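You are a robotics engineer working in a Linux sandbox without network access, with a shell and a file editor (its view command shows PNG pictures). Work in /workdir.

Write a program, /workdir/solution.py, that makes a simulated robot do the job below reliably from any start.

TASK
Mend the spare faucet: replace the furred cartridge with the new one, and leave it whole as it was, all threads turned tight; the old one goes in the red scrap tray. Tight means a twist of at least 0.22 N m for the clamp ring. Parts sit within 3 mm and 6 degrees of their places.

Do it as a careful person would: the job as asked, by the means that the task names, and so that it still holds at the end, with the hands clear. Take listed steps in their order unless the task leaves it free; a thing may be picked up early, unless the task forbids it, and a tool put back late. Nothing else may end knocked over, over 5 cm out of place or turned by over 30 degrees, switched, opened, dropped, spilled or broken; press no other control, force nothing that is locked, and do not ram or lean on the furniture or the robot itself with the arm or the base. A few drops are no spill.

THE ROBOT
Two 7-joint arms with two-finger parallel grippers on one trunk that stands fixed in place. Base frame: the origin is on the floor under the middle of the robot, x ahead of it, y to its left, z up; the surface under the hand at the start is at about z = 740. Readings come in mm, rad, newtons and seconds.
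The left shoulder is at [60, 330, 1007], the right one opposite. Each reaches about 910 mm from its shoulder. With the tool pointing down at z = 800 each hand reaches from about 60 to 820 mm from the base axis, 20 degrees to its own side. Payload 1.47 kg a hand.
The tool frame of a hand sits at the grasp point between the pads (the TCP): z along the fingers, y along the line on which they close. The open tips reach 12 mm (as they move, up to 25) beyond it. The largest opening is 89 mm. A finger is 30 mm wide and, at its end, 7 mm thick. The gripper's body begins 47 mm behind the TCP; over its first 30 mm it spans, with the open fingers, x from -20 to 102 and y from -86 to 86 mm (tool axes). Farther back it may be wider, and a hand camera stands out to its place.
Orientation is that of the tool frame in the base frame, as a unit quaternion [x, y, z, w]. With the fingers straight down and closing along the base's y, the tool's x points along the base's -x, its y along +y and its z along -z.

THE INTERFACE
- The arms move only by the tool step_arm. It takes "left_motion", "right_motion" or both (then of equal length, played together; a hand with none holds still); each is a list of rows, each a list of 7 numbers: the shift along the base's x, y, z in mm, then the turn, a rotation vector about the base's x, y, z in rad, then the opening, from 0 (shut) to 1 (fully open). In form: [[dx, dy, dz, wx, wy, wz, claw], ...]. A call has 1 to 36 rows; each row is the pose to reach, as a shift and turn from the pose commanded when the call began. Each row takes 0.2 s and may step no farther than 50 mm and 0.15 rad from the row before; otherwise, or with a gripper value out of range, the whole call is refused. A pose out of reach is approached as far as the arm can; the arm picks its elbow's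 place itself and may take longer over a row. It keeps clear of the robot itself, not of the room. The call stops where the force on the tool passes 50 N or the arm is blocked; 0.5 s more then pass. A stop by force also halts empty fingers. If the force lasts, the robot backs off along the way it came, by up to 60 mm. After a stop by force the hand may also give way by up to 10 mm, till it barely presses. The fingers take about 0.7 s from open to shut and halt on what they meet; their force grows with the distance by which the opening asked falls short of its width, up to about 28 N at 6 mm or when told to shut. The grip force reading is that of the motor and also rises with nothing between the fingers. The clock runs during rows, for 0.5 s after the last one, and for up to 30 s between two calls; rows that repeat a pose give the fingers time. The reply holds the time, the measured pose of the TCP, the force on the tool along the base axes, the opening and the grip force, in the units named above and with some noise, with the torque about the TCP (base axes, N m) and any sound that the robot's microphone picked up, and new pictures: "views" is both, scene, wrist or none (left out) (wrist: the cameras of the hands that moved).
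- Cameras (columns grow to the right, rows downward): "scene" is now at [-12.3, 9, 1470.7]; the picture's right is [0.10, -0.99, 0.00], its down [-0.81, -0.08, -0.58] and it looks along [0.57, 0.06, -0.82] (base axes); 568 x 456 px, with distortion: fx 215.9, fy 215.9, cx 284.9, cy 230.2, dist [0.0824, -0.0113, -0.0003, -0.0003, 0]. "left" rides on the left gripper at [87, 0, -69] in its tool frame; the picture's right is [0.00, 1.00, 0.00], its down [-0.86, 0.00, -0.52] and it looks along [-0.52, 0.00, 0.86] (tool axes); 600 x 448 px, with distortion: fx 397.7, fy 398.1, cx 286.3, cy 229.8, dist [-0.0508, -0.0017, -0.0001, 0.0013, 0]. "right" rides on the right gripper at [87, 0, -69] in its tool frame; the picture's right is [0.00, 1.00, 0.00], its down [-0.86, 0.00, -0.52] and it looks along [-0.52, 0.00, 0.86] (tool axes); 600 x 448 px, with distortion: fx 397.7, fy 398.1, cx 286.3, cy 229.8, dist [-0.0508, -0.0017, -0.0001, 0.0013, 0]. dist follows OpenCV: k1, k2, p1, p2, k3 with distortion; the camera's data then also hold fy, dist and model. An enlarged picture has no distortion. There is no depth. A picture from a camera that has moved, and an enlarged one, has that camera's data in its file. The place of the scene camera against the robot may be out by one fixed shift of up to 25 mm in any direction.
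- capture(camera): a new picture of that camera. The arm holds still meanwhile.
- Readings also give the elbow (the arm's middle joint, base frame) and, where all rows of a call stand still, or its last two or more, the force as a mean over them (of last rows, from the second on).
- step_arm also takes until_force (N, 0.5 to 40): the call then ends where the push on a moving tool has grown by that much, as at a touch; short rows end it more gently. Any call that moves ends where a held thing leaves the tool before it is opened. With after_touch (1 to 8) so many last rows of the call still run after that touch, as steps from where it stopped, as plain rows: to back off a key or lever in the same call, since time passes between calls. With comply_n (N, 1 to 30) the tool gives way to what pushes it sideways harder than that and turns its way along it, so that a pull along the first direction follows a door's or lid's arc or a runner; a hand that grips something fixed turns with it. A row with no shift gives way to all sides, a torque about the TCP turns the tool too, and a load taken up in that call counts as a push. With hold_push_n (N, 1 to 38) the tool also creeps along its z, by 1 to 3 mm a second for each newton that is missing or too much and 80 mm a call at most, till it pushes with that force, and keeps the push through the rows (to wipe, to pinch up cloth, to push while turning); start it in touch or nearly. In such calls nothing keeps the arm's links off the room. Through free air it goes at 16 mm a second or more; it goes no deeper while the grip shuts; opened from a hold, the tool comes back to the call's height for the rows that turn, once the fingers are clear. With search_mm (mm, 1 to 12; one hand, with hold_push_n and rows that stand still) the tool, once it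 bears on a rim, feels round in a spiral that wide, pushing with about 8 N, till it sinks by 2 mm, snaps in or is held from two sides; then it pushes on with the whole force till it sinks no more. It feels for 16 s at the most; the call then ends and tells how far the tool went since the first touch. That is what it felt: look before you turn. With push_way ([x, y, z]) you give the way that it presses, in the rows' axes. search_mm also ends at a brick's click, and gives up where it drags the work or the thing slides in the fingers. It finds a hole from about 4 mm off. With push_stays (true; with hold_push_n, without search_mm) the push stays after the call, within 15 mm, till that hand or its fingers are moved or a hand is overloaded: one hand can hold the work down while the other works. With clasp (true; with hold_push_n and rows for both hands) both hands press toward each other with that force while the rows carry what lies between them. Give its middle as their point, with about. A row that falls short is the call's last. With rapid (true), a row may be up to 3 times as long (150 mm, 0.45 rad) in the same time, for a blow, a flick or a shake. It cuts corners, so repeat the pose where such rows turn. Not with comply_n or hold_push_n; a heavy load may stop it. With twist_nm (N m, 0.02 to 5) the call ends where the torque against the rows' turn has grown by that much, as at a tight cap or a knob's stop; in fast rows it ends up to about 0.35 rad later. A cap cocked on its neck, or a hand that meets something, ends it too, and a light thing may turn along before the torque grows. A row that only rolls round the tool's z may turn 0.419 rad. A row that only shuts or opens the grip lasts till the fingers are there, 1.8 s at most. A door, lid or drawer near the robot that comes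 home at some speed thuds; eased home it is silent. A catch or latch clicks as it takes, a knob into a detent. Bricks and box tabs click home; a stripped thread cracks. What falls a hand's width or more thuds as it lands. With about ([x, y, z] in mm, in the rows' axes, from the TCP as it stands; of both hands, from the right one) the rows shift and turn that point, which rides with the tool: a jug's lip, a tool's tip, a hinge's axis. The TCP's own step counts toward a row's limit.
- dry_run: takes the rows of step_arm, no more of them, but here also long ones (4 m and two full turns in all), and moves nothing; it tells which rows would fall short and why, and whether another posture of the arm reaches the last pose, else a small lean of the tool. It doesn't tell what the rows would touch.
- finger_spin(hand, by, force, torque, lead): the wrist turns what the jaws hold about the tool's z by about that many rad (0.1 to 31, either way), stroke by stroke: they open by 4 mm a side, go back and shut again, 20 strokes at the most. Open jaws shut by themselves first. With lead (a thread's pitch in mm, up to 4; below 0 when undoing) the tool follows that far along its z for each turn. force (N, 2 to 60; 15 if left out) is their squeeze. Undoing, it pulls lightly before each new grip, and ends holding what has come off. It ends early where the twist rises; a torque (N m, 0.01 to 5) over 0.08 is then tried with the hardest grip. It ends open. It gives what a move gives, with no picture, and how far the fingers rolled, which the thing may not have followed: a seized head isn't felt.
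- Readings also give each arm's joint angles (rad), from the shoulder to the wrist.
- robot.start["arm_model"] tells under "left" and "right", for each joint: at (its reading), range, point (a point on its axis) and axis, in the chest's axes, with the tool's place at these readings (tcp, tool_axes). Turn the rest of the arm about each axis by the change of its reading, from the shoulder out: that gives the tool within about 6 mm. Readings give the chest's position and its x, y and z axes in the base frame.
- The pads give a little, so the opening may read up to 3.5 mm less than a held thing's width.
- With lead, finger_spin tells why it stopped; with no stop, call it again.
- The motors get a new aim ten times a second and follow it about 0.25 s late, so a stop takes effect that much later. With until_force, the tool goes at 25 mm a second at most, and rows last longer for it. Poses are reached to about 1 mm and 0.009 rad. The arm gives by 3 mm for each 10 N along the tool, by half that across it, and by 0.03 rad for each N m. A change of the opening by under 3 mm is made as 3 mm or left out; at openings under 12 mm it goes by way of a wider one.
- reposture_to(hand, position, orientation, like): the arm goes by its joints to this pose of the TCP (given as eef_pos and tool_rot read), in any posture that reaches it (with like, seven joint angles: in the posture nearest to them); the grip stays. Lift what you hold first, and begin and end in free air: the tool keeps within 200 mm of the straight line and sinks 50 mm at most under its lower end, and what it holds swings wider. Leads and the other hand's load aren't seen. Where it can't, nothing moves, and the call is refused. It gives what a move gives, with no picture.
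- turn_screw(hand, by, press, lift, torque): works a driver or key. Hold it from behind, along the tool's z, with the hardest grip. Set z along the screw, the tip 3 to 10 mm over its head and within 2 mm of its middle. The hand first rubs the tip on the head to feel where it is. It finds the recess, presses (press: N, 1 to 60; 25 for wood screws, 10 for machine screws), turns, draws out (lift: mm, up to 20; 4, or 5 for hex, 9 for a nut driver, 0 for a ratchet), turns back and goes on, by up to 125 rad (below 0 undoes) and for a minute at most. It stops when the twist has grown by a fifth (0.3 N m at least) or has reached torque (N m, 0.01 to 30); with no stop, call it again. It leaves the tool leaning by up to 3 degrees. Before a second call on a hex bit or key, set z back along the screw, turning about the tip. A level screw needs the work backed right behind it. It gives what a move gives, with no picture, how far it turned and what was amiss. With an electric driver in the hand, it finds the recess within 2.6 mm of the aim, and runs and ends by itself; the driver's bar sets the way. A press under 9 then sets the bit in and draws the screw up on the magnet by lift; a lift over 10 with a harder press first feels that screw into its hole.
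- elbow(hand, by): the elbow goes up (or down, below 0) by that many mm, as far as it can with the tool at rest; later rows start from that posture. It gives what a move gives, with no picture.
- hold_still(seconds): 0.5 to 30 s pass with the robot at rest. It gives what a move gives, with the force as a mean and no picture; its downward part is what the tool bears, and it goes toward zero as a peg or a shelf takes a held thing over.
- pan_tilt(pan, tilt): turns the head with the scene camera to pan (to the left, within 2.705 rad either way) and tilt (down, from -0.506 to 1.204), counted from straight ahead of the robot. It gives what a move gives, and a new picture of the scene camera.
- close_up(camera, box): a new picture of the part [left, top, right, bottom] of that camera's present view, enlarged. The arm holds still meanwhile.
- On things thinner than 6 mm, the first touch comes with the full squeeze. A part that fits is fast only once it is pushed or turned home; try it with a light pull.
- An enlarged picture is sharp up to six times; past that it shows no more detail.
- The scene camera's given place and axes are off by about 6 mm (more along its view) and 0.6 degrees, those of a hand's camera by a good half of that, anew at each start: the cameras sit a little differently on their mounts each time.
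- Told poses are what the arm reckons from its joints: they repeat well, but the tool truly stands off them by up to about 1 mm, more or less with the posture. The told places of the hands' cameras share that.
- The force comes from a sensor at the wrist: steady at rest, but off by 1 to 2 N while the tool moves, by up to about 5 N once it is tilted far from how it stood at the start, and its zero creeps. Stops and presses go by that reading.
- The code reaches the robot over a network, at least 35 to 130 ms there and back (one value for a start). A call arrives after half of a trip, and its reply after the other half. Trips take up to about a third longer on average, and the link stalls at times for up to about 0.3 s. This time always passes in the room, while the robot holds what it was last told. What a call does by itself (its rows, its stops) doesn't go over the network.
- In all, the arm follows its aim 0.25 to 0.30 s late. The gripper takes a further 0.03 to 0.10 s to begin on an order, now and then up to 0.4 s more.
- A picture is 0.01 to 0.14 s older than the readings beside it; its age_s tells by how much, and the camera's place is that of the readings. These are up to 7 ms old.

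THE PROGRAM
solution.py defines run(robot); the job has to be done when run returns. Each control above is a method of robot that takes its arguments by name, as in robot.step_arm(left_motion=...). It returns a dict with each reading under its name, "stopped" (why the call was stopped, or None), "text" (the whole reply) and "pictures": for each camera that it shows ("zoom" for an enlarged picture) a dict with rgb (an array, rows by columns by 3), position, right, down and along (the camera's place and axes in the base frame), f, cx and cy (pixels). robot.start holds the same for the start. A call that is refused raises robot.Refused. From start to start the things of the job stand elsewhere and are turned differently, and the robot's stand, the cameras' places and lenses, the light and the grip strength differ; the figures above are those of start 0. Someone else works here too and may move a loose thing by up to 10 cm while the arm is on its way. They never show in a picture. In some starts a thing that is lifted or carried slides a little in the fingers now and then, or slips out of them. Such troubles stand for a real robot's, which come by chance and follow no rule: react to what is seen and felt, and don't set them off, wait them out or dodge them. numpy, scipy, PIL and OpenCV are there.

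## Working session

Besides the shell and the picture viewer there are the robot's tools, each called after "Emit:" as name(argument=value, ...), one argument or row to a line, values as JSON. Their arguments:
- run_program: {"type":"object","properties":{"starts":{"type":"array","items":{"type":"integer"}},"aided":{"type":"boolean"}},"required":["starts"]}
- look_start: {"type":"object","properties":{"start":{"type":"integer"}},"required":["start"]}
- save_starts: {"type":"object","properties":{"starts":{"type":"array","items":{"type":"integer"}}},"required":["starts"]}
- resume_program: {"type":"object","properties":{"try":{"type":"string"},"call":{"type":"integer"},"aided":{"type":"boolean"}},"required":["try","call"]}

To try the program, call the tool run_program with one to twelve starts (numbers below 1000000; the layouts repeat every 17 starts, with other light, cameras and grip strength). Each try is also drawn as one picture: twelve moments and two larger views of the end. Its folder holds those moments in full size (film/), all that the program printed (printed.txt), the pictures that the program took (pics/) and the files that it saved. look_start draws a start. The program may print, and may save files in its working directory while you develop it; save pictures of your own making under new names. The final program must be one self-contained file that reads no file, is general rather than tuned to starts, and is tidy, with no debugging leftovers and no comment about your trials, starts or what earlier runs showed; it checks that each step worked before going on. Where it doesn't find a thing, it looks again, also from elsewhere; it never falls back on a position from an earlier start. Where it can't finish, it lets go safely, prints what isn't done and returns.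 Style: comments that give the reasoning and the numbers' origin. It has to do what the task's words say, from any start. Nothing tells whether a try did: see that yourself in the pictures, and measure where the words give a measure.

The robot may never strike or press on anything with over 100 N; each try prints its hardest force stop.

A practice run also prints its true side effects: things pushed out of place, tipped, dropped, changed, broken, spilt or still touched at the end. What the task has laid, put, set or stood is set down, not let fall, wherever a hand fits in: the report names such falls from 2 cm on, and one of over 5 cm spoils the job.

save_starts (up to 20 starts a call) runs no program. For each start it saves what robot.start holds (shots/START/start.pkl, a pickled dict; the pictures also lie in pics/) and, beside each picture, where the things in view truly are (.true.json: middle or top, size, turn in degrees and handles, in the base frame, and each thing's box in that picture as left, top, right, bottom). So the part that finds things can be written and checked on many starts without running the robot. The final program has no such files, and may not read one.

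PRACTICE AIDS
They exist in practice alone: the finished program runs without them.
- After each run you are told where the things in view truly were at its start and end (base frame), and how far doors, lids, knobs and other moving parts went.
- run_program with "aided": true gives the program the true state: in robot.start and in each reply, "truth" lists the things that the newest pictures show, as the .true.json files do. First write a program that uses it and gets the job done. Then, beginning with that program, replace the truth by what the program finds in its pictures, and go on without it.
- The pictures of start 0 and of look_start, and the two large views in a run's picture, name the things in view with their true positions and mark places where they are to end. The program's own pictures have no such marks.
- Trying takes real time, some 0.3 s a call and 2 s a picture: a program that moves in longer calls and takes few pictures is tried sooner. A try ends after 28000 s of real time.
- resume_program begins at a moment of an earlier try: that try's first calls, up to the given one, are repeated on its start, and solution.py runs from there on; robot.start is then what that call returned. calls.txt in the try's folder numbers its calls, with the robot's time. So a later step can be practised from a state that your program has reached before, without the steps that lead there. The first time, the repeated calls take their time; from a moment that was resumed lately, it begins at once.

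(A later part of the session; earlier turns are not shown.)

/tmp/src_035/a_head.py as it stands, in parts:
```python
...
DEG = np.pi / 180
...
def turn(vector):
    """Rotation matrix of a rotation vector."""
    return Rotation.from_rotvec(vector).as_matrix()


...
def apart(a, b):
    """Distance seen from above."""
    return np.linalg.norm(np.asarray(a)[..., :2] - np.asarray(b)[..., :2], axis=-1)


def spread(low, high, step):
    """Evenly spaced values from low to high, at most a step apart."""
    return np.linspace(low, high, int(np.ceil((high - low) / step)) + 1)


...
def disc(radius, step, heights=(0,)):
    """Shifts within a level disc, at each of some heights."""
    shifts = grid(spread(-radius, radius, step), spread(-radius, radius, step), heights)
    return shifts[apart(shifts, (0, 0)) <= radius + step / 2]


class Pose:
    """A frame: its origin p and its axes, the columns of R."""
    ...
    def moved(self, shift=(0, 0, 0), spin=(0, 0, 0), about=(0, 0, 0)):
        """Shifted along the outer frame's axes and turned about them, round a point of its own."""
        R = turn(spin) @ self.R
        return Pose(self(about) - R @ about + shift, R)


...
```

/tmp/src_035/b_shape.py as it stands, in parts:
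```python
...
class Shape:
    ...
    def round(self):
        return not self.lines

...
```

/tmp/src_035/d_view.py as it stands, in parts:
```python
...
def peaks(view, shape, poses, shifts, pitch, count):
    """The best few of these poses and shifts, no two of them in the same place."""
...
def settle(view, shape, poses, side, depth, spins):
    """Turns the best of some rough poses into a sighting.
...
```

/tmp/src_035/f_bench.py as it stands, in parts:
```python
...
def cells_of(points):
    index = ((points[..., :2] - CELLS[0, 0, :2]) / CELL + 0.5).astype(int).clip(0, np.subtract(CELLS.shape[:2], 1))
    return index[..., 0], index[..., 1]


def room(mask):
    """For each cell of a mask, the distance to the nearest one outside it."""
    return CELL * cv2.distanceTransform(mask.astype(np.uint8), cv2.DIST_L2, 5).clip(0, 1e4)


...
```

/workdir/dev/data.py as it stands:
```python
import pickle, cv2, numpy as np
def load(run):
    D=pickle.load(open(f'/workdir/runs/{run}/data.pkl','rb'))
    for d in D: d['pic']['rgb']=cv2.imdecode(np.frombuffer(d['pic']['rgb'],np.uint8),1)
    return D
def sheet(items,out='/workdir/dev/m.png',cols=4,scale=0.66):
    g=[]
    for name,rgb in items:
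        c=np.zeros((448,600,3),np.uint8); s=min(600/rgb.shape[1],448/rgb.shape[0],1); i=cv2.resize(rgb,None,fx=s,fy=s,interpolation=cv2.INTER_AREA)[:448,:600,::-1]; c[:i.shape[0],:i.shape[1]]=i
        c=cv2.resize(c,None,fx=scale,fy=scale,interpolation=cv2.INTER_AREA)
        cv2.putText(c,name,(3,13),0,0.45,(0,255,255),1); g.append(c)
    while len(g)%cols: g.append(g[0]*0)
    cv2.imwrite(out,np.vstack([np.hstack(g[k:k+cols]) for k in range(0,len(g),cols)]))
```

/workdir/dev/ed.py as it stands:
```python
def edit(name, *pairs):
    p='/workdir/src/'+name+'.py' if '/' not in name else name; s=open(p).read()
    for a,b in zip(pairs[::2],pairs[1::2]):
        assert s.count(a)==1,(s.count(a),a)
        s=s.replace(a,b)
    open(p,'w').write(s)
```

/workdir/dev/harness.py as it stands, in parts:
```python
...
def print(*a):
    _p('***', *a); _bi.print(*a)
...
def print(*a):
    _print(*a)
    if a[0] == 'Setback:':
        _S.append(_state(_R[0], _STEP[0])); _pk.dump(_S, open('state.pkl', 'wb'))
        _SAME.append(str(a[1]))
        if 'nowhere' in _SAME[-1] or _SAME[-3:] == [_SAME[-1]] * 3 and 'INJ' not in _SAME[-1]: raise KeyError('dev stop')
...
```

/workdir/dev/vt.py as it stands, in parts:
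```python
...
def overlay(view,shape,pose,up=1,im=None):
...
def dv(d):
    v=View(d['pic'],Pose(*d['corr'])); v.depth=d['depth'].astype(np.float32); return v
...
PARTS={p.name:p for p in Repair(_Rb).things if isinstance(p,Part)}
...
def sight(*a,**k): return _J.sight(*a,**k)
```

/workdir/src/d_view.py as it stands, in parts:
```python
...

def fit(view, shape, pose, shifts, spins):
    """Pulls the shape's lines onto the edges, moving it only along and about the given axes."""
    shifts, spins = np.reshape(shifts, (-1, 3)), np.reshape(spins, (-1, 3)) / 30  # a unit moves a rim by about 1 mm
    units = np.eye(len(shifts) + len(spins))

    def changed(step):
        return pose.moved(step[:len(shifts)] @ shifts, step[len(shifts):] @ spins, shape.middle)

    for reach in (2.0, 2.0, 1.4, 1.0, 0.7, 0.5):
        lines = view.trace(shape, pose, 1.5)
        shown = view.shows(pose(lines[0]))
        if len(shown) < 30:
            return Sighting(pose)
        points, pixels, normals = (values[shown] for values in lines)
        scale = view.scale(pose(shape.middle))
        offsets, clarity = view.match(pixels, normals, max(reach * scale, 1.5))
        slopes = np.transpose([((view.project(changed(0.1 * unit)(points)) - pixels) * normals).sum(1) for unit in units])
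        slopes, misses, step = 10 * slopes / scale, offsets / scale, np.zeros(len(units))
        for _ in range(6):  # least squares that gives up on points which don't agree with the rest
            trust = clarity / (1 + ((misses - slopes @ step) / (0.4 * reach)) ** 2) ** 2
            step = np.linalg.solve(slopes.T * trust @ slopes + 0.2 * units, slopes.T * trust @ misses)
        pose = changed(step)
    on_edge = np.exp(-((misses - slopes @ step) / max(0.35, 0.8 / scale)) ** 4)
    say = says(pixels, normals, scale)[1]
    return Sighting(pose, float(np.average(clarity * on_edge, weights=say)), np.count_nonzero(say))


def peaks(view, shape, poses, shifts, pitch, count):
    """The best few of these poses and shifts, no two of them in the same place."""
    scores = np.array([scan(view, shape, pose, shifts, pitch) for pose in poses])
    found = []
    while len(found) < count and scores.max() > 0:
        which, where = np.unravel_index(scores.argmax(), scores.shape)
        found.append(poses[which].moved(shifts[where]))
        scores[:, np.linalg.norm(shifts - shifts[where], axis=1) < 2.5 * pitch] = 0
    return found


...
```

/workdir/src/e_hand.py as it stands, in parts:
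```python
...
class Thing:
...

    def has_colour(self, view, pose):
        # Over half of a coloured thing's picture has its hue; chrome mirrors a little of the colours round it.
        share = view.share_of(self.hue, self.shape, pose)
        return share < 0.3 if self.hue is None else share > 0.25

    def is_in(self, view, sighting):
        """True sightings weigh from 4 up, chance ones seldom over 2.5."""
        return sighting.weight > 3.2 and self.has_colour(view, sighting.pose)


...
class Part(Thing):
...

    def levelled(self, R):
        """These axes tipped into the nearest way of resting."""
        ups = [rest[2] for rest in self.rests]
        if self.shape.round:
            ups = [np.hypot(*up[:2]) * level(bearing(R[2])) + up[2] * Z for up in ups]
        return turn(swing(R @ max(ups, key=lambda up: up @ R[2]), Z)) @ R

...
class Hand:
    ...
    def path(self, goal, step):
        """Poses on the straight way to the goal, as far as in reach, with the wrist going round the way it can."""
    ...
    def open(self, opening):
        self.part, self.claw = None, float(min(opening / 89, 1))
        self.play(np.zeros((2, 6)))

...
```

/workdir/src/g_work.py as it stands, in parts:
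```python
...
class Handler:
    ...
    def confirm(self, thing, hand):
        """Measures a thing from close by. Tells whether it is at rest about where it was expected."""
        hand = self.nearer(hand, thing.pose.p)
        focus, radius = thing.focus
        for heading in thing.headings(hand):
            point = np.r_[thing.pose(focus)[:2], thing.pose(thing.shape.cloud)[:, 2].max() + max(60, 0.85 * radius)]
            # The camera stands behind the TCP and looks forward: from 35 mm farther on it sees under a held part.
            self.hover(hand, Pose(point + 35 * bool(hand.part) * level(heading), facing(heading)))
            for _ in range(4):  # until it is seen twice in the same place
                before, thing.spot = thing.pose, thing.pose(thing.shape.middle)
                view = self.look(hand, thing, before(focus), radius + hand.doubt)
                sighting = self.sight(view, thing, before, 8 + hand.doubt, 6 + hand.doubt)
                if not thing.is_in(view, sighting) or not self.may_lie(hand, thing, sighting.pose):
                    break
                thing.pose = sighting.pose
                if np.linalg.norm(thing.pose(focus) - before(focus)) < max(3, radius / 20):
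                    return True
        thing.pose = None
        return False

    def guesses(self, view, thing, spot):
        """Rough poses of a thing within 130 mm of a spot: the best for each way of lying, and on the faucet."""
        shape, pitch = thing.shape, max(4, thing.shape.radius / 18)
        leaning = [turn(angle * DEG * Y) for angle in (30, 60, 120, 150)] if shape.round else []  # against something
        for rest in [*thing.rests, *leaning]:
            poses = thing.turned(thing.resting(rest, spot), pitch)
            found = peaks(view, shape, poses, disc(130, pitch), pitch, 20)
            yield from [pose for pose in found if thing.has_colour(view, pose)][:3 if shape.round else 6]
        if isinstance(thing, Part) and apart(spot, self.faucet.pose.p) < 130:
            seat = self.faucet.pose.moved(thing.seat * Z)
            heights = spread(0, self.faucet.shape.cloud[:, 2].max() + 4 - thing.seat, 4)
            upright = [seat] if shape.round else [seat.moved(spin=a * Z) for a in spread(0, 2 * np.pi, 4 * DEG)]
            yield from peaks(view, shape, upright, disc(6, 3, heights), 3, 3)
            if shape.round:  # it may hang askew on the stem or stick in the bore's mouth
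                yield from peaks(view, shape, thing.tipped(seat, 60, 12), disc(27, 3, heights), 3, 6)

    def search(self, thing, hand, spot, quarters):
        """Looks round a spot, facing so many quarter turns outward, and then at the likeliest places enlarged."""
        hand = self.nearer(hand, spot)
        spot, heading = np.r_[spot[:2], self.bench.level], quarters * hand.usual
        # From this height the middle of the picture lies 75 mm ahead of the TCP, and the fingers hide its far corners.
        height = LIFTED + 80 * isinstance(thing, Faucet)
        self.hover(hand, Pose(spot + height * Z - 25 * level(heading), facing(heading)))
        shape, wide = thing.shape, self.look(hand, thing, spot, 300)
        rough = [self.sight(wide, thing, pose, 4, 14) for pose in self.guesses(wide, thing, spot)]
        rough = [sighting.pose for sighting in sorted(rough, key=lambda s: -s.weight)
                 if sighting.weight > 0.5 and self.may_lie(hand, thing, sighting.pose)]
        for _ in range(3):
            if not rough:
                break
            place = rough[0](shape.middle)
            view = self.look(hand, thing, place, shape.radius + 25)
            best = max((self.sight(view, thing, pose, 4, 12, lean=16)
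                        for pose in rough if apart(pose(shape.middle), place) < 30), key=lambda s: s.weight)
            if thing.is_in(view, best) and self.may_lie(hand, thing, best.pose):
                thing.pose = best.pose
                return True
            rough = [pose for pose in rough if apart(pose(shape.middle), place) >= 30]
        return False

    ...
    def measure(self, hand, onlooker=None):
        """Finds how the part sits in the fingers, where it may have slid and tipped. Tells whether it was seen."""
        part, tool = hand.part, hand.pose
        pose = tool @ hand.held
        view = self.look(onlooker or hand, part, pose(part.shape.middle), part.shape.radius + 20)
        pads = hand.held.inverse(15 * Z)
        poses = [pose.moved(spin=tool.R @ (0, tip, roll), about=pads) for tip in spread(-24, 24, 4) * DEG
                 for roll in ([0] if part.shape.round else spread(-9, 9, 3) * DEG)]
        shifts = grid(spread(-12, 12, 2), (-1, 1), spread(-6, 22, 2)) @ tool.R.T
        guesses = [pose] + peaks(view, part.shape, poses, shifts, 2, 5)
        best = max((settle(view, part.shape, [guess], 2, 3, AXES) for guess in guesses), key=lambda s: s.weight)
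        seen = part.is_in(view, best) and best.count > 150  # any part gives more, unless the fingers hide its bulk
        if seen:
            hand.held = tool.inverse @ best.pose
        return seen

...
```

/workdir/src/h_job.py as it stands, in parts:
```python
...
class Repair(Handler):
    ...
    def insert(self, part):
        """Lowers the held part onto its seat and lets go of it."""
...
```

```bash
cd /workdir; sed -n '30,200p' runs/037_start10/log.txt | cut -c1-170 | awk -F'[][]' '$2>380'; cat runs/037_start10/printed.txt; ls runs/037_start10
```

```text
[381] confirm furred cartridge True [529.5 208.9 745.9] err [-2.5 -0.1  1.9] tilt 0.0/0 q [ 0.3  0.1 -0. ] 0.66/300 cpu 0.1
[391] confirm new cartridge True [ 418.5 -369.5  744.7] err [ 0.5 -0.5  0.7] tilt 0.0/0 q [-0.  -0.2 -0.1] 0.68/298 cpu 0.2
[396] grip right new cartridge at [ 418.8 -369.6  807.6] hd -90 lean 0 w 24.9 spare 22 cpu 0.2
[402]     step_arm ['heard: thud']
[404] *** Setback: INJECTED drop of the new cartridge at [ 419.1 -369.8  912.3]
[424] confirm faucet True [ 535.5 -144.6  739.9] err [ 0.  -0.6 -0.1] tilt 0.0/0 yaw -0.1 q [0.2 0.2 0.2] 0.57/738 cpu 0.3
[427] search new cartridge at [ 418.8 -369.7] 1 True err [ 0.3 -0.1  0.4] tilt 0.0/0 0.66/299 cpu 4.7
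[433] confirm new cartridge True [ 419.6 -369.3  744.8] err [ 0.6 -0.3  0.8] tilt 0.0/0 q [-0.1 -0.2 -0.1] 0.65/296 cpu 0.2
[438] grip right new cartridge at [ 420.1 -369.8  807.3] hd -90 lean 0 w 24.9 spare 22 cpu 0.3
[448] confirm faucet True [ 535.6 -144.1  740.8] err [ 0.2 -0.1  0.8] tilt 0.0/0 yaw 0.1 q [0.1 0.1 0.2] 0.67/687 cpu 0.2
[450] *** Setback: INJECTED drop of the new cartridge at [ 536.8 -144.1  924.2]
[472] confirm faucet True [ 535.6 -144.5  740. ] err [ 0.1 -0.4 -0. ] tilt 0.0/0 yaw -0.1 q [0.2 0.2 0.2] 0.57/749 cpu 0.3
[473] search new cartridge at [ 536.2 -143.6] 1 False  0.36/302!c0.12 cpu 5.9
[485] search new cartridge at [ 536.2 -143.6] -1 False  0.34/273!c0.00 cpu 5.2
[503] search new cartridge at [ 656.8 -283.6] 1 True err [ 0.2  0.8 -0.6] tilt 90.0/90 0.60/212 cpu 4.4
[509] confirm new cartridge True [ 648.5 -257.2  757.4] err [ 0.2 -0.  -0.6] tilt 90.0/90 q [ 0.6  0.5 -0.6] 0.62/208 cpu 0.1
[521] grip right new cartridge at [ 631.4 -273.6  773.8] hd -136 lean 18 w 34.7 spare 22 cpu 1.2
[525] measure new cartridge  False tcp-in-part [-16.4   0.2  23.7] lean 71.9 err [-0.   0.3 -0. ] tilt 90.0/90 0.54/122 cpu 0.3
[525] hand_over False cpu 0.3
[537] measure new cartridge  False tcp-in-part [-16.4   0.2  23.7] lean 71.9 err [-0.  -0.8  0.5] tilt 89.8/90 0.52/118 cpu 0.3
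[544] set_down right at [359.7 -65.2 803.6] cpu 0.4
[548] confirm new cartridge True [367.  -40.9 757.4] err [ 0.2 -0.9 -0.6] tilt 90.0/90 q [ 1.1 -0.  -0.4] 0.65/214 0.64/213 cpu 0.3
[555] grip right new cartridge at [368.  -57.4 770.7] hd -90 lean 0 w 34.7 spare 11.0 cpu 0.7
[557] measure new cartridge  False tcp-in-part [-13.3   0.9  16.5] lean 89.8 err [-0.7 -0.7 -0.2] tilt 90.0/90 0.67/137 cpu 0.2
[566] measure new cartridge  False tcp-in-part [-13.3   0.9  16.5] lean 89.8 err [0.8 1.4 0.4] tilt 89.9/90 0.70/139 cpu 0.2
[572] measure new cartridge ONLOOKER True tcp-in-part [-13.1  -0.8  14.9] lean 89.8 err [-1.2  3.2  0.2] tilt 90.0/90 0.67/273 cpu 0.3
[586] hand_over True cpu 1.0
[602] measure new cartridge  True tcp-in-part [ 0.7 -0.1 63.1] lean 0.5 err [-1.8 -0.   2.5] tilt 0.7/0 0.74/199 cpu 0.3
[609] set_down left at [380.6 -79.7 835.5] cpu 0.4
[621] confirm new cartridge True [382.  -80.7 739.9] err [ 0.   0.3 -0.1] tilt 0.0/0 q [ 0.3 -0.1  0.3] 0.68/291 0.69/292 cpu 0.3
[627] grip right new cartridge at [382.6 -80.7 803.1] hd -60 lean 0 w 24.9 spare 22 cpu 0.2
[635] confirm faucet True [ 535.5 -144.3  740.6] err [ 0.  -0.3  0.6] tilt 0.0/0 yaw -0.0 q [0.2 0.1 0.2] 0.63/681 cpu 0.3
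[636] measure new cartridge  True tcp-in-part [-0.3 -0.6 62.5] lean 0.5 err [-0.2  0.   0.7] tilt 0.5/0 0.63/216 cpu 0.3
[645] insert new cartridge off seat [ 0.2  0.1 -0.1] cpu 0.6
[649] confirm new cartridge True [ 535.4 -144.   807.1] err [0.4 1.  1.1] tilt 0.0/0 q [0.2 0.2 0.2] 0.67/246 cpu 0.2
[649] inspect new cartridge off [-0.2 -0.2  0.5] tilt 0.0 yaw 0.1 cpu 0.2
[653] confirm clamp ring True [ 370.4 -189.9  739.9] err [ 0.4  0.1 -0.1] tilt 0.0/0 q [ 0.2 -0.1  0.2] 0.64/242 cpu 0.2
[662] grip right clamp ring at [ 369.8 -190.1  764.7] hd -90 lean 0 w 45.9 spare 22 cpu 0.2
[671]     step_arm ['heard: thud']
[672] *** Setback: INJECTED drop of the clamp ring at [ 472.8 -183.6  938.6]
[693] confirm faucet True [ 535.8 -144.4  739.8] err [ 0.2 -0.3 -0.2] tilt 0.0/0 yaw -0.3 q [0.2 0.2 0.1] 0.48/918 cpu 0.4
[694] search clamp ring at [ 473.4 -183.4] 1 True err [ 0.7  0.2 -0.1] tilt 0.0/0 0.70/235 cpu 6.9
[703] confirm clamp ring True [ 425.9 -180.4  739.9] err [-0.1 -0.4 -0.1] tilt 0.0/0 q [ 0.2 -0.1  0.1] 0.66/237 cpu 0.2
[714] grip right clamp ring at [ 426.4 -180.1  765.3] hd -15 lean 0 w 46.8 spare 22 cpu 0.2
[724] confirm faucet True [ 535.4 -144.   740.7] err [-0.1  0.1  0.7] tilt 0.0/0 yaw -0.1 q [0.2 0.1 0.1] 0.52/931 cpu 0.4
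[726] measure clamp ring  True tcp-in-part [-0.7  0.8 25.3] lean 0.4 err [ 0.1 -0.2  0.3] tilt 0.2/0 0.57/227 cpu 0.3
[736] insert clamp ring off seat [ 0.9 -0.   3.7] cpu 0.7
[796] tighten wrist -0.668 cpu 0.1
[800] confirm clamp ring True [ 535.3 -143.8  831. ] err [-0.7  0.2  1. ] tilt 0.0/0 q [0.2 0.2 0.2] 0.61/153 cpu 0.2
[800] inspect clamp ring off [-0.2 -0.1  0.4] tilt 0.0 yaw -0.0 cpu 0.2
[804] confirm dome cover True [480.3  10.3 739.9] err [-0.7 -0.8  0.4] tilt 0.0/0 q [0.4 0.4 0.3] 0.67/246 cpu 0.2
[813] grip right dome cover at [480.4  10.  763.9] hd -90 lean 0 w 52.9 spare 22 cpu 0.2
[822] confirm faucet True [ 535.9 -144.2  740.3] err [ 0.3 -0.1  0.3] tilt 0.0/0 yaw -0.2 q [0.2 0.1 0.2] 0.53/823 cpu 0.4
[824] measure dome cover  True tcp-in-part [ 0.6  0.3 23. ] lean 0.3 err [-0.5  0.3  0.8] tilt 0.6/1 0.53/235 cpu 0.3
[836] insert dome cover off seat [ 0.3 -0.2  1.7] cpu 0.8
[843]     step_arm ['heard: snap']
[848] press dome cover [ 538.5 -143.5  943.2] cpu 0.0
[851] confirm dome cover True [ 535.2 -144.3  828.3] err [-0.8 -0.3 -0.2] tilt 0.0/0 q [0.2 0.2 0.2] 0.80/171 cpu 0.2
[851] inspect dome cover off [ 0.3 -0.6  0. ] tilt 0.0 yaw 0.0 cpu 0.2
[855] confirm lever True [620.1  33.5 740.8] err [-0.1  0.5  0.8] tilt 0.0/0 yaw -0.4 q [0.4 0.8 0.2] 0.76/432 cpu 0.3
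[864] grip right lever at [620.   34.2 767.3] hd -90 lean 0 w 37.5 spare 22 cpu 0.1
[874] confirm faucet True [ 535.4 -143.9  740. ] err [-0.2  0.2  0. ] tilt 0.0/0 yaw -0.2 q [0.1 0.1 0.2] 0.52/800 cpu 0.4
[875] measure lever  True tcp-in-part [-0.8 -0.4 27. ] lean 0.7 err [-0.1 -0.6 -0.1] tilt 0.5/0 yaw -0.4 0.66/245 cpu 1.1
[884] insert lever off seat [-0.   0.9  2. ] cpu 1.6
[891]     step_arm ['heard: snap']
[896] press lever [ 534.7 -143.9  976.4] cpu 0.0
[899] confirm lever True [ 535.1 -144.1  864.7] err [ 0.  -0.1  0.7] tilt 0.0/0 yaw -0.3 q [0.1 0.1 0.2] 0.77/438 cpu 0.3
[899] inspect lever off [ 0.3 -0.2  0.7] tilt 0.0 yaw -0.0 cpu 0.3
[909] confirm scrap tray True [529.4 209.4 740.9] err [-2.6 -0.6  0.9] yaw -0.4 q [ 0.6  0.2 -0.3] 0.90/326 cpu 0.2
[910] confirm furred cartridge True [530.  208.6 746.2] err [-2.  -0.4  2.2] tilt 0.0/0 q [ 0.6  0.2 -0.3] 0.67/300 cpu 0.2
[915] END cpu 101.606426844
Setback: INJECTED drop of the clamp ring at [461.5 -92.9 929.5]
Setback: INJECTED drop of the new cartridge at [ 419.1 -369.8  912.3]
Setback: INJECTED drop of the new cartridge at [ 536.8 -144.1  924.2]
Setback: INJECTED drop of the clamp ring at [ 472.8 -183.6  938.6]
calls.txt
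data.pkl
film
film.png
log.txt
pics
printed.txt
solution.py
state.pkl
```

```bash
cd /workdir; awk -F'[][]' '$2>500 && $2<700' runs/037_start8/log.txt | cut -c1-190; grep -h 'heard' runs/037_start10/log.txt runs/037_start8/log.txt | cut -c1-100
```

```text
[506] confirm scrap tray True [533.7 354.3 738.4] err [-1.3 -1.7 -1.6] yaw 0.1 q [ 0.6  0.2 -0.7] 0.97/326 cpu 0.2
[511] confirm furred cartridge True [398.5 228.6 739.3] err [-1.5 -0.4 -0.7] tilt 0.0/0 q [ 0.8 -0.3 -0.5] 0.63/301 cpu 0.2
[512] confirm furred cartridge True [398.4 228.9 739.3] err [-1.6 -0.1 -0.7] tilt 0.0/0 q [ 0.8 -0.3 -0.5] 0.63/298 cpu 0.2
[517] grip left furred cartridge at [398.8 228.3 802.9] hd 90 lean 0 w 24.5 spare 22 cpu 0.3
[524] *** Setback: INJECTED drop of the furred cartridge at [488.8 311.6 852.4]
[544] confirm scrap tray True [533.6 354.2 738.1] err [-1.4 -1.8 -1.9] yaw 0.1 q [ 0.7  0.2 -0.7] 0.96/326 cpu 0.2
[556] confirm faucet True [526.5  37.6 739.7] err [ 0.3  0.7 -0.3] tilt 0.0/0 yaw -0.3 q [ 0.7  0.5 -0.1] 0.78/745 cpu 0.3
[564] search furred cartridge at [488.4 312.2] 1 True err [-1.3 -1.1 -1.2] tilt 90.0/90 0.49/142 cpu 4.5
[571] confirm furred cartridge True [457.9 250.9 756.8] err [-1.1 -1.1 -1.2] tilt 90.0/90 q [ 0.8  0.  -0.5] 0.63/313 cpu 0.2
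[572] confirm furred cartridge True [457.8 251.  756.8] err [-1.2 -1.  -1.2] tilt 90.0/90 q [ 0.8  0.  -0.5] 0.63/309 cpu 0.2
[586] *** Setback: the fingers shut to 0 mm instead of 35
[614] confirm scrap tray True [533.2 358.1 735.7] err [-2.8  2.1 -4.3] yaw 0.0 q [ 0.2  0.1 -0.2] 0.79/326 cpu 0.2
[625] confirm furred cartridge False   q [ 0.4  0.  -0.1] 0.08/310!c0.09 0.09/208!c0.00 cpu 0.3
[640] confirm faucet True [526.5  37.5 739.5] err [ 0.3  0.7 -0.5] tilt 0.0/0 yaw -0.3 q [ 0.7  0.5 -0.1] 0.77/750 cpu 0.3
[647] search furred cartridge at [455.8 212. ] 1 True err [-0.9 -2.1 -0.2] tilt 90.0/90 0.60/303 cpu 4.2
[654] confirm furred cartridge True [394.5 307.8 756.3] err [-0.8 -1.4 -0.7] tilt 90.0/90 q [ 0.2 -0.1 -0.1] 0.66/281 cpu 0.2
[656] confirm furred cartridge True [394.5 307.8 756.8] err [-0.7 -1.4 -0.2] tilt 90.0/90 q [ 0.2 -0.1 -0.1] 0.62/288 cpu 0.2
[666] grip left furred cartridge at [408.9 298.5 769.5] hd 147 lean 0 w 34.0 spare 11.0 cpu 0.1
[672] measure furred cartridge  True tcp-in-part [-14.6   0.8  15.7] lean 90.8 err [-1.5 -1.4 -0.6] tilt 90.8/92 0.66/266 cpu 0.3
[683] set_down left at [533.3 381.4 804.6] cpu 0.3
[687] confirm scrap tray True [534.5 355.3 738.1] err [-1.5 -0.7 -1.9] yaw -0.2 q [-0.   0.1 -0.1] 0.95/326 cpu 0.2
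[688] confirm furred cartridge True [533.2 397.8 759.9] err [-0.7 -1.2 -1.1] tilt 90.0/90 q [-0.   0.2 -0. ] 0.70/312 cpu 0.2
[698] confirm new cartridge True [ 512.5 -252.7  743.6] err [ 0.5  0.3 -0.4] tilt 0.0/0 q [ 0.6  0.1 -0.4] 0.68/296 cpu 0.2
[122]     step_arm ['heard: pop']
[160]     step_arm ['heard: pop']
[246]     step_arm ['heard: thud']
[402]     step_arm ['heard: thud']
[671]     step_arm ['heard: thud']
[843]     step_arm ['heard: snap']
[891]     step_arm ['heard: snap']
[123]     step_arm ['heard: pop']
[125]     step_arm ['heard: thud']
[297]     step_arm ['heard: pop']
[713]     step_arm ['heard: thud']
[1005]     step_arm ['heard: snap']
[1148]     step_arm ['heard: snap']
```

```bash
cd /workdir; awk -F'[][]' '$2>120 && $2<290' runs/037_start8/log.txt | cut -c1-190; for r in 028_start22 029_start22 030_start22 027_start22; do [ -f runs/$r/printed.txt ] && (echo $r; cat runs/$r/printed.txt); done; ls runs | grep start22
```

```text
[121] grip right lever at [527.8  38.3 890.6] hd -77 lean 0 w 37.5 spare 22 cpu 0.1
[123]     step_arm ['heard: pop']
[125]     step_arm ['heard: thud']
[127] *** Setback: INJECTED drop of the lever at [491.4  93.5 929.3]
[150] confirm faucet True [528.2  37.6 739. ] err [ 1.   0.5 -1. ] tilt 0.0/0 yaw -0.0 q [0.4 0.5 0.3] 0.62/798 cpu 0.5
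[151] search lever at [496.5  60.6] 1 True err [54.6 38.5  0.1] tilt 0.0/0 yaw -179.7 0.59/454 cpu 14.5
[169] confirm lever True [374.8 120.2 739.3] err [55.4 37.2 -0.7] tilt 0.0/0 yaw 178.1 q [0.6 0.6 0.3] 0.50/454 cpu 0.4
[179] grip right lever at [374.9 120.5 766.3] hd -147 lean 0 w 37.5 spare 22 cpu 0.1
[184] *** Setback: INJECTED drop of the lever at [374.4 120.1 844.1]
[207] confirm faucet True [527.6  37.6 739.4] err [ 0.5  0.5 -0.6] tilt 0.0/0 yaw 0.0 q [ 0.9  0.5 -0.3] 0.67/805 cpu 0.5
[210] search lever at [402.  137.7] 1 False  0.20/277!c0.00 0.13/285!c0.00 cpu 12.2
[228] search lever at [402.  137.7] -1 True err [1.1 7.4 6.9] tilt 90.0/89 yaw -0.9 0.39/303 cpu 12.0
[250] confirm lever True [409.2 154.  758.3] err [ 0.   0.7 -0.7] tilt 90.0/89 yaw -0.1 q [0.9 0.6 0.1] 0.60/423 0.64/424 cpu 0.7
[263] grip right lever at [383.2 215.4 770.4] hd -86 lean 18 w 8.0 spare 22 cpu 0.2
[271] measure lever  False tcp-in-part [ 61.1 -19.7  21.8] lean 89.8 err [0.5 1.  7.5] tilt 89.9/90 yaw 0.0 0.55/122 cpu 1.2
[278] set_down right at [392.6 -79.4 811.9] cpu 1.3
[285] confirm faucet True [528.   37.6 739.7] err [ 0.9  0.5 -0.3] tilt 0.0/0 yaw -0.0 q [ 1.   0.5 -0.4] 0.68/794 cpu 0.5
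[286] confirm dome cover True [528.3  38.1 828.4] err [ 1.3  1.1 -0.1] tilt 0.0/0 q [ 1.   0.5 -0.4] 0.80/180 cpu 0.1
028_start22
start [552.7, -67.1, 901.9] 64.4 [-0.02, -0.06, -0.01]
gripped 11.6 [-0.01, -0.07, 0.02]
undo [-0.12, -0.14, -0.16, -0.13, -0.13, -0.15, -0.13, -0.13, -0.18, -0.14, -0.15, -0.14, -0.14, -0.12, -0.14, -0.13, -0.13, -0.14, -0.16, -0.02, -0.11, -0.13, -0.1, -0.11, -0.11, -0.12, -0.11, -0.1, -0.1, -0.08, -0.05, -0.09, -0.1, -0.09, -0.1, -0.1, -0.1, -0.1, -0.12, -0.1]
029_start22
start [553.1, -67.1, 855.5] 64.4 [0.01, -0.04, -0.01]
gripped 46.0 [-0.34, -0.53, -0.01]
undo [0.05, -0.05, -0.43, -0.29, -0.34, 0.06, -0.04, -0.26, -0.06, -0.13, -0.16, -0.16, -0.18, 0.05, -0.26, -0.22, 0.2, 0.08, -0.21, -0.18, -0.16, -0.1, -0.08, 0.12, -0.12, 0.01, 0.09, -0.09, -0.02, 0.08, -0.08, -0.04, 0.06, -0.06, 0.05, 0.03, -0.04, 0.03, 0.02, -0.02]
030_start22
gripped 46.0 [-0.34, -0.53, -0.01] [-0.7, 0.5, 0.6]
027_start22
Setback: the clamp ring slipped out of the fingers
027_start22
028_start22
029_start22
030_start22
```

```bash
cd /workdir; cat > dev/t36.py <<'E'
exec(open('/workdir/dev/vt.py').read())
import sys
run=sys.argv[1]; ts=[float(x) for x in sys.argv[2:]]
D=pickle.load(open(f'/workdir/runs/{run}/data.pkl','rb'))
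ims=[]
for t in ts:
    for d in [d for d in D if abs(d['t']-t)<1.6]:
        d['pic']['rgb']=cv2.imdecode(np.frombuffer(d['pic']['rgb'],np.uint8),1) if isinstance(d['pic']['rgb'],bytes) else d['pic']['rgb']
        v=dv(d); th=PARTS.get(d['name'])
        im=overlay(v,th.shape,Pose(*d['prior'])) if d['prior'] and th else v.rgb
        ims.append(cv2.resize(im,(600,448))); print(d['t'],d['tag'],d['name'],d['truth'].get({'lever':'faucet lever'}.get(d['name'],d['name'])))
while len(ims)%3: ims.append(0*ims[0])
cv2.imwrite('/workdir/dev/m.png',np.vstack([np.hstack(ims[i:i+3]) for i in range(0,len(ims),3)])[...,::-1])
E
python3 dev/t36.py 037_start8 151 169
```

```text
149.5 confirm faucet None
151.1 search lever {'name': 'faucet lever', 'centre': [347.0, 101.0, 754.0], 'size': [104.0, 38.0, 28.0], 'yaw': -145.0, 'tilt': 0, 'foot_top_z': [740.0, 768.0]}
151.1 search lever {'name': 'faucet lever', 'centre': [347.0, 101.0, 754.0], 'size': [104.0, 38.0, 28.0], 'yaw': -145.0, 'tilt': 0, 'foot_top_z': [740.0, 768.0]}
168.9 confirm lever {'name': 'faucet lever', 'centre': [347.0, 101.0, 754.0], 'size': [104.0, 38.0, 28.0], 'yaw': -145.0, 'tilt': 0, 'foot_top_z': [740.0, 768.0]}
```

View /workdir/dev/m.png

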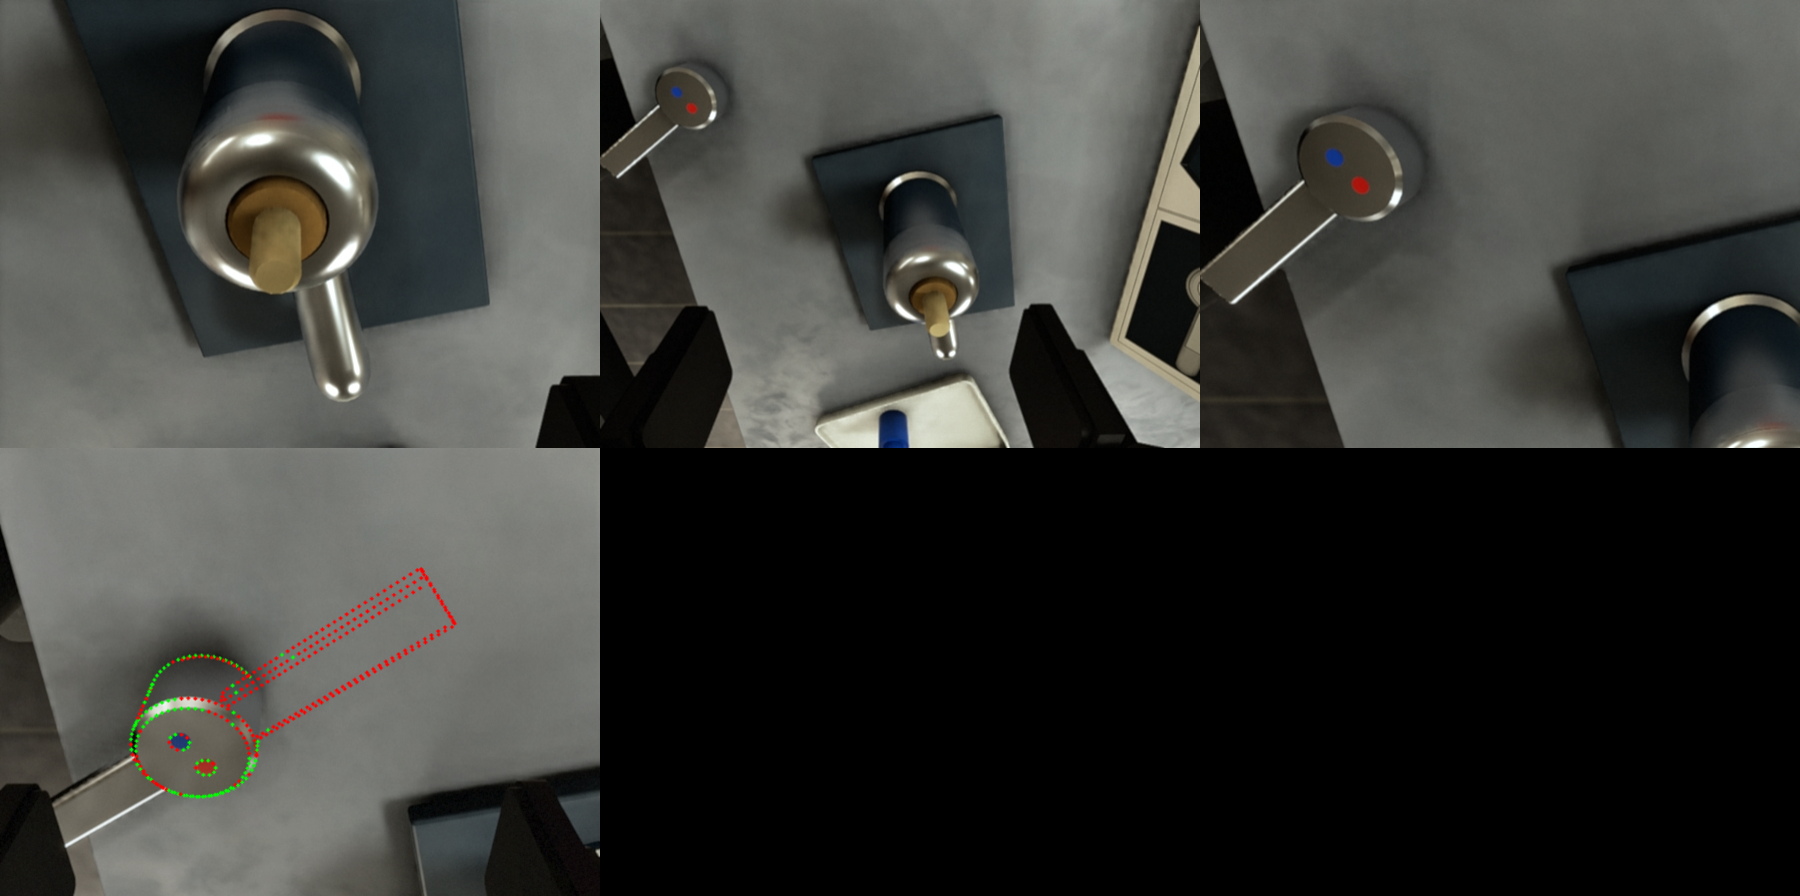

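```bash
cd /workdir; python3 - <<'E'
import sys; sys.path.insert(0,'dev')
from ed import edit
edit('d_view','while len(found) < count and scores.max() > 0:','while len(found) < count and scores.max(initial=0) > 0:')
edit('e_hand',
'''    def has_colour(self, view, pose):
        # Over half''','''    def lookalikes(self, pose):
        """Other poses that may be taken for this one."""
        return []

    def has_colour(self, view, pose):
        # Over half''',
'''    def levelled(self, R):''','''    def lookalikes(self, pose):
        """The lever's hub looks much the same whichever way the arm points."""
        return [] if self.shape.round else [pose @ Pose(R=turn(angle * Z)) for angle in spread(12, 348, 3) * DEG]

    def levelled(self, R):''')
edit('g_work',
'''                sighting = self.sight(view, thing, before, 8 + hand.doubt, 6 + hand.doubt)
''','''                poses = [before] + peaks(view, thing.shape, thing.lookalikes(before), disc(8, 2), 2, 1)
                sighting = weightiest(self.sight(view, thing, pose, 8 + hand.doubt, 6 + hand.doubt) for pose in poses)
''',
'''            upright = [seat] if shape.round else [seat.moved(spin=a * Z) for a in spread(0, 2 * np.pi, 4 * DEG)]
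            yield from peaks(view, shape, upright, disc(6, 3, heights), 3, 3)
''','''            yield from peaks(view, shape, [seat, *thing.lookalikes(seat)], disc(6, 3, heights), 3, 3)
''',
'''            best = max((self.sight(view, thing, pose, 4, 12, lean=16)
                        for pose in rough if apart(pose(shape.middle), place) < 30), key=lambda s: s.weight)
''','''            best = weightiest(self.sight(view, thing, pose, 4, 12, lean=16)
                              for pose in rough if apart(pose(shape.middle), place) < 30)
''',
'''        best = max((settle(view, part.shape, [guess], 2, 3, AXES) for guess in guesses), key=lambda s: s.weight)
        seen = part.is_in(view, best) and best.count > 150  # any part gives more, unless the fingers hide its bulk
''','''        best = weightiest(settle(view, part.shape, [guess], 2, 3, AXES) for guess in guesses)
        seen = part.is_in(view, best) and best.count > 2.5 * part.shape.radius  # else the fingers hide its bulk
''')
edit('d_view','''def fit(view, shape, pose, shifts, spins):''','''def weightiest(sightings):
    return max(sightings, key=lambda sighting: sighting.weight)


def fit(view, shape, pose, shifts, spins):''')
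E
cat dev/t18.py; cat > dev/t37.py <<'E'
exec(open('/workdir/dev/vt.py').read())
import sys,re
ims=[]
for run in sys.argv[1:]:
    s=pickle.load(open(f'/workdir/runs/{run}/state.pkl','rb'))[0]
    im=s['first'].copy(); im[~s['table']]//=3; im[s['table']&~s['free']]=im[s['table']&~s['free']]//2+np.uint8([60,0,0])
    for l in open(f'/workdir/runs/{run}/log.txt'):
        m=re.search(r'set_down \w+ at \[\s*(\S+)\s+(\S+)',l)
        if m:
            p=np.array([float(m[1]),float(m[2]),0]); i,k=cells_of(p); cv2.circle(im,(int(k),int(i)),12,(0,255,0),1); print(run,p,room(s['table'])[i,k].round())
    ims.append(im[::-1,::-1])
cv2.imwrite('/workdir/dev/m.png',np.vstack([np.hstack(ims[i:i+2]) for i in range(0,len(ims),2)])[...,::-1])
E
python3 dev/t37.py 037_start1 037_start5 037_start8 037_start10
```

```text
# regression: every confirm / measure view again with the present code
from vt import *
import sys, collections
_N = {'lever': 'faucet lever','faucet':'spare faucet'}
for r in sys.argv[1:]:
    bad=[]; n=0
    for d in load(r):
        t=d['truth'].get(_N.get(d['name'],d['name']))
        if d["tag"] not in("confirm",) or d["name"]=="faucet" or not t or 'centre' not in t or d['name']=='scrap tray': continue
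        th=PARTS.get(d['name']) or faucet_of(d); v=dv(d); pose=Pose(*d['prior'])
        m=np.array([35,0,50.]) if d['name']=='faucet' else th.shape.middle
        if np.linalg.norm(pose(m)-t['centre'])>22: continue
        if d['tag']=='confirm':
            k=10*(not d['corr'][0].any()); s=sight(v,th,pose.moved(np.random.default_rng(n).uniform(-5,5,3)*(1,1,.5)),8+k,6+k)
        else:
            tool=Pose(*d['tool']); pads=(tool.inverse@pose).inverse(15*Z); pose=pose.moved(tool.R@(3,0,-5),spin=tool.R@(0,6*DEG,0),about=pads)
            poses = [pose.moved(spin=tool.R @ (0, tip, roll), about=pads) for tip in spread(-24, 24, 4) * DEG for roll in ([0] if th.shape.round else spread(-9, 9, 3) * DEG)]
            shifts = grid(spread(-12, 12, 2), (-1, 1), spread(-6, 22, 2)) @ tool.R.T
            s=max((settle(v,th.shape,[g],2,3,AXES) for g in peaks(v,th.shape,poses,shifts,2,5)),key=lambda s:s.weight)
        e=s.pose(m)-t['centre']; n+=1
        if (np.abs(e).max()>3 and d['corr'][0].any()) or s.weight<4 or abs(s.pose.tilt/DEG-t['tilt'])>2.5: bad.append(f"   {d['tag']} {d['name']} t{d['t']:.0f} err {e} w {s.weight:.1f} tilt {s.pose.tilt/DEG:.1f}/{t['tilt']}")
    print(r,n,len(bad)); print('\n'.join(bad),flush=True)
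037_start1 [430.9 191.7   0. ] 110.0
037_start1 [ 400.2 -100.6    0. ] 76.0
037_start5 [420.7  72.1   0. ] 96.0
037_start5 [590.7  90.6   0. ] 266.0
037_start5 [500.5  79.    0. ] 176.0
037_start5 [ 410.5 -230.5    0. ] 88.0
037_start5 [505.9 244.1   0. ] 180.0
037_start8 [392.6 -79.4   0. ] 60.0
037_start8 [500.  191.2   0. ] 168.0
037_start8 [399.9 137.8   0. ] 68.0
037_start8 [399.5 229.8   0. ] 68.0
037_start8 [533.3 381.4   0. ] 200.0
037_start8 [411.2 239.7   0. ] 80.0
037_start8 [ 469.6 -156.4    0. ] 138.0
037_start10 [619.7  32.4   0. ] 340.0
037_start10 [480.    9.9   0. ] 200.0
037_start10 [ 369.8 -189.4    0. ] 90.0
037_start10 [379.8 -59.4   0. ] 100.0
037_start10 [530.6 210.    0. ] 250.0
037_start10 [359.7 -65.2   0. ] 80.0
037_start10 [380.6 -79.7   0. ] 100.0
```

View /workdir/dev/m.png

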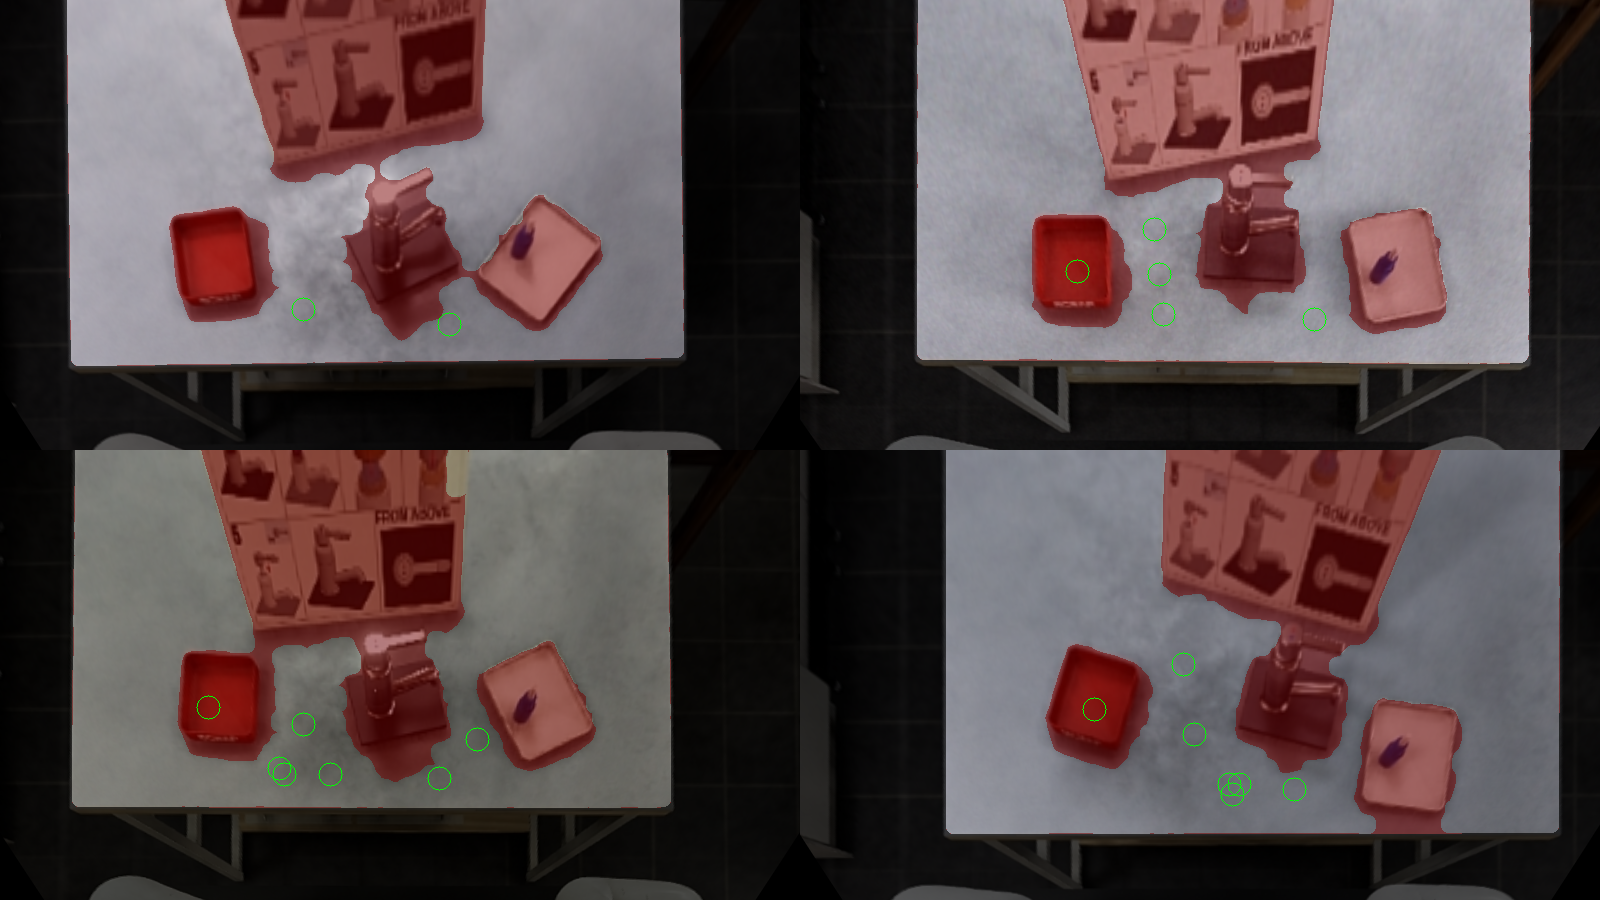

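```bash
cd /workdir; cat dev/t10.py; cat dev/data.py; for d in runs/0{17,18,19,2,3}*; do n=$(ls $d/pics 2>/dev/null| grep -c 'scene.png'); [ -f $d/data.pkl ] && echo -n "$(basename $d):$n "; done
```

```text
exec(open('/workdir/dev/vt.py').read())
import json,os,time
g=[]; pics=[]
for run in RUNS[:-1]:
    d=[d for d in load(run) if d['tag']=='scene'][0]; pics.append((run,d['pic'],d['truth']))
for run,pic,T in pics[:16]:
    b=Bench(lambda *a,**k:{'pictures':{'scene':pic}}); t0=time.time(); b.look(); t1=time.time()
    f=Faucet('f',BODY); f.build([Part('',s,seat=h) for s,h in ((CARTRIDGE,66),(RING,90),(DOME,88),(LEVER,124))])
    hs=[b.hints(f),b.hints(Thing('',TRAY,RED)),b.hints(Thing('',CARTRIDGE,BLUE))]; t2=time.time()
    f.pose=tpose(T['spare faucet'],35); b.look(f)
    L=b.poses_of(LEAFLET,spread(-45*DEG,45*DEG,2*DEG)); t3=time.time()
    im=b.rgb.copy(); im[b.free]=im[b.free]*0.7+(0,60,0); im[~b.table]//=3; im[cells_of(L[0](LEAFLET.cloud[::5]))]=(255,0,0)
    print(run,b.shift,[(len(h),(h[0][:2]-np.array(T[n].get('centre',T[n].get('top'))[:2])).round() if h and n in T else None) for h,n in zip(hs,('dome cover','scrap tray','new cartridge'))], [round(-l.inverse(f.pose.p)[0]) for l in L],np.diff([t0,t1,t2,t3]))
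    for n,t in T.items():
        c=cells_of(np.array(t.get('centre',t.get('top')),float)); cv2.circle(im,(int(c[1]),int(c[0])),4,(255,255,0),-1)
    im=cv2.resize(im[::-1,::-1,::-1],None,fx=.5,fy=.5,interpolation=cv2.INTER_AREA)
    cv2.putText(im,run,(4,14),0,0.5,(0,255,255)); g.append(im)
while len(g)%4: g.append(g[0]*0)
cv2.imwrite('dev/m.png',np.vstack([np.hstack(g[k:k+4]) for k in range(0,len(g),4)]))
import pickle, cv2, numpy as np
def load(run):
    D=pickle.load(open(f'/workdir/runs/{run}/data.pkl','rb'))
    for d in D: d['pic']['rgb']=cv2.imdecode(np.frombuffer(d['pic']['rgb'],np.uint8),1)
    return D
def sheet(items,out='/workdir/dev/m.png',cols=4,scale=0.66):
    g=[]
    for name,rgb in items:
        c=np.zeros((448,600,3),np.uint8); s=min(600/rgb.shape[1],448/rgb.shape[0],1); i=cv2.resize(rgb,None,fx=s,fy=s,interpolation=cv2.INTER_AREA)[:448,:600,::-1]; c[:i.shape[0],:i.shape[1]]=i
        c=cv2.resize(c,None,fx=scale,fy=scale,interpolation=cv2.INTER_AREA)
        cv2.putText(c,name,(3,13),0,0.45,(0,255,255),1); g.append(c)
    while len(g)%cols: g.append(g[0]*0)
    cv2.imwrite(out,np.vstack([np.hstack(g[k:k+cols]) for k in range(0,len(g),cols)]))
017_start1:3 017_start13:2 017_start15:3 018_start0:3 018_start10:3 018_start13:3 018_start2:3 018_start5:3 018_start6:3 018_start8:2 018_start9:3 020_start10:1 021_start4:3 022_start4:1 023_start11:3 023_start12:10 023_start14:12 023_start16:16 023_start4:5 023_start7:10 024_start11:3 024_start13:5 024_start14:3 024_start9:4 025_start0:10 025_start1:16 025_start2:19 025_start3:19 028_start22:0 029_start22:0 030_start22:0 031_start2:15 031_start3:13 032_start2:1 033_start2:10 034_start2:1 035_start13:3 035_start9:3 036_start2:5 037_start1:7 037_start10:8 037_start5:5 037_start8:9 
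```

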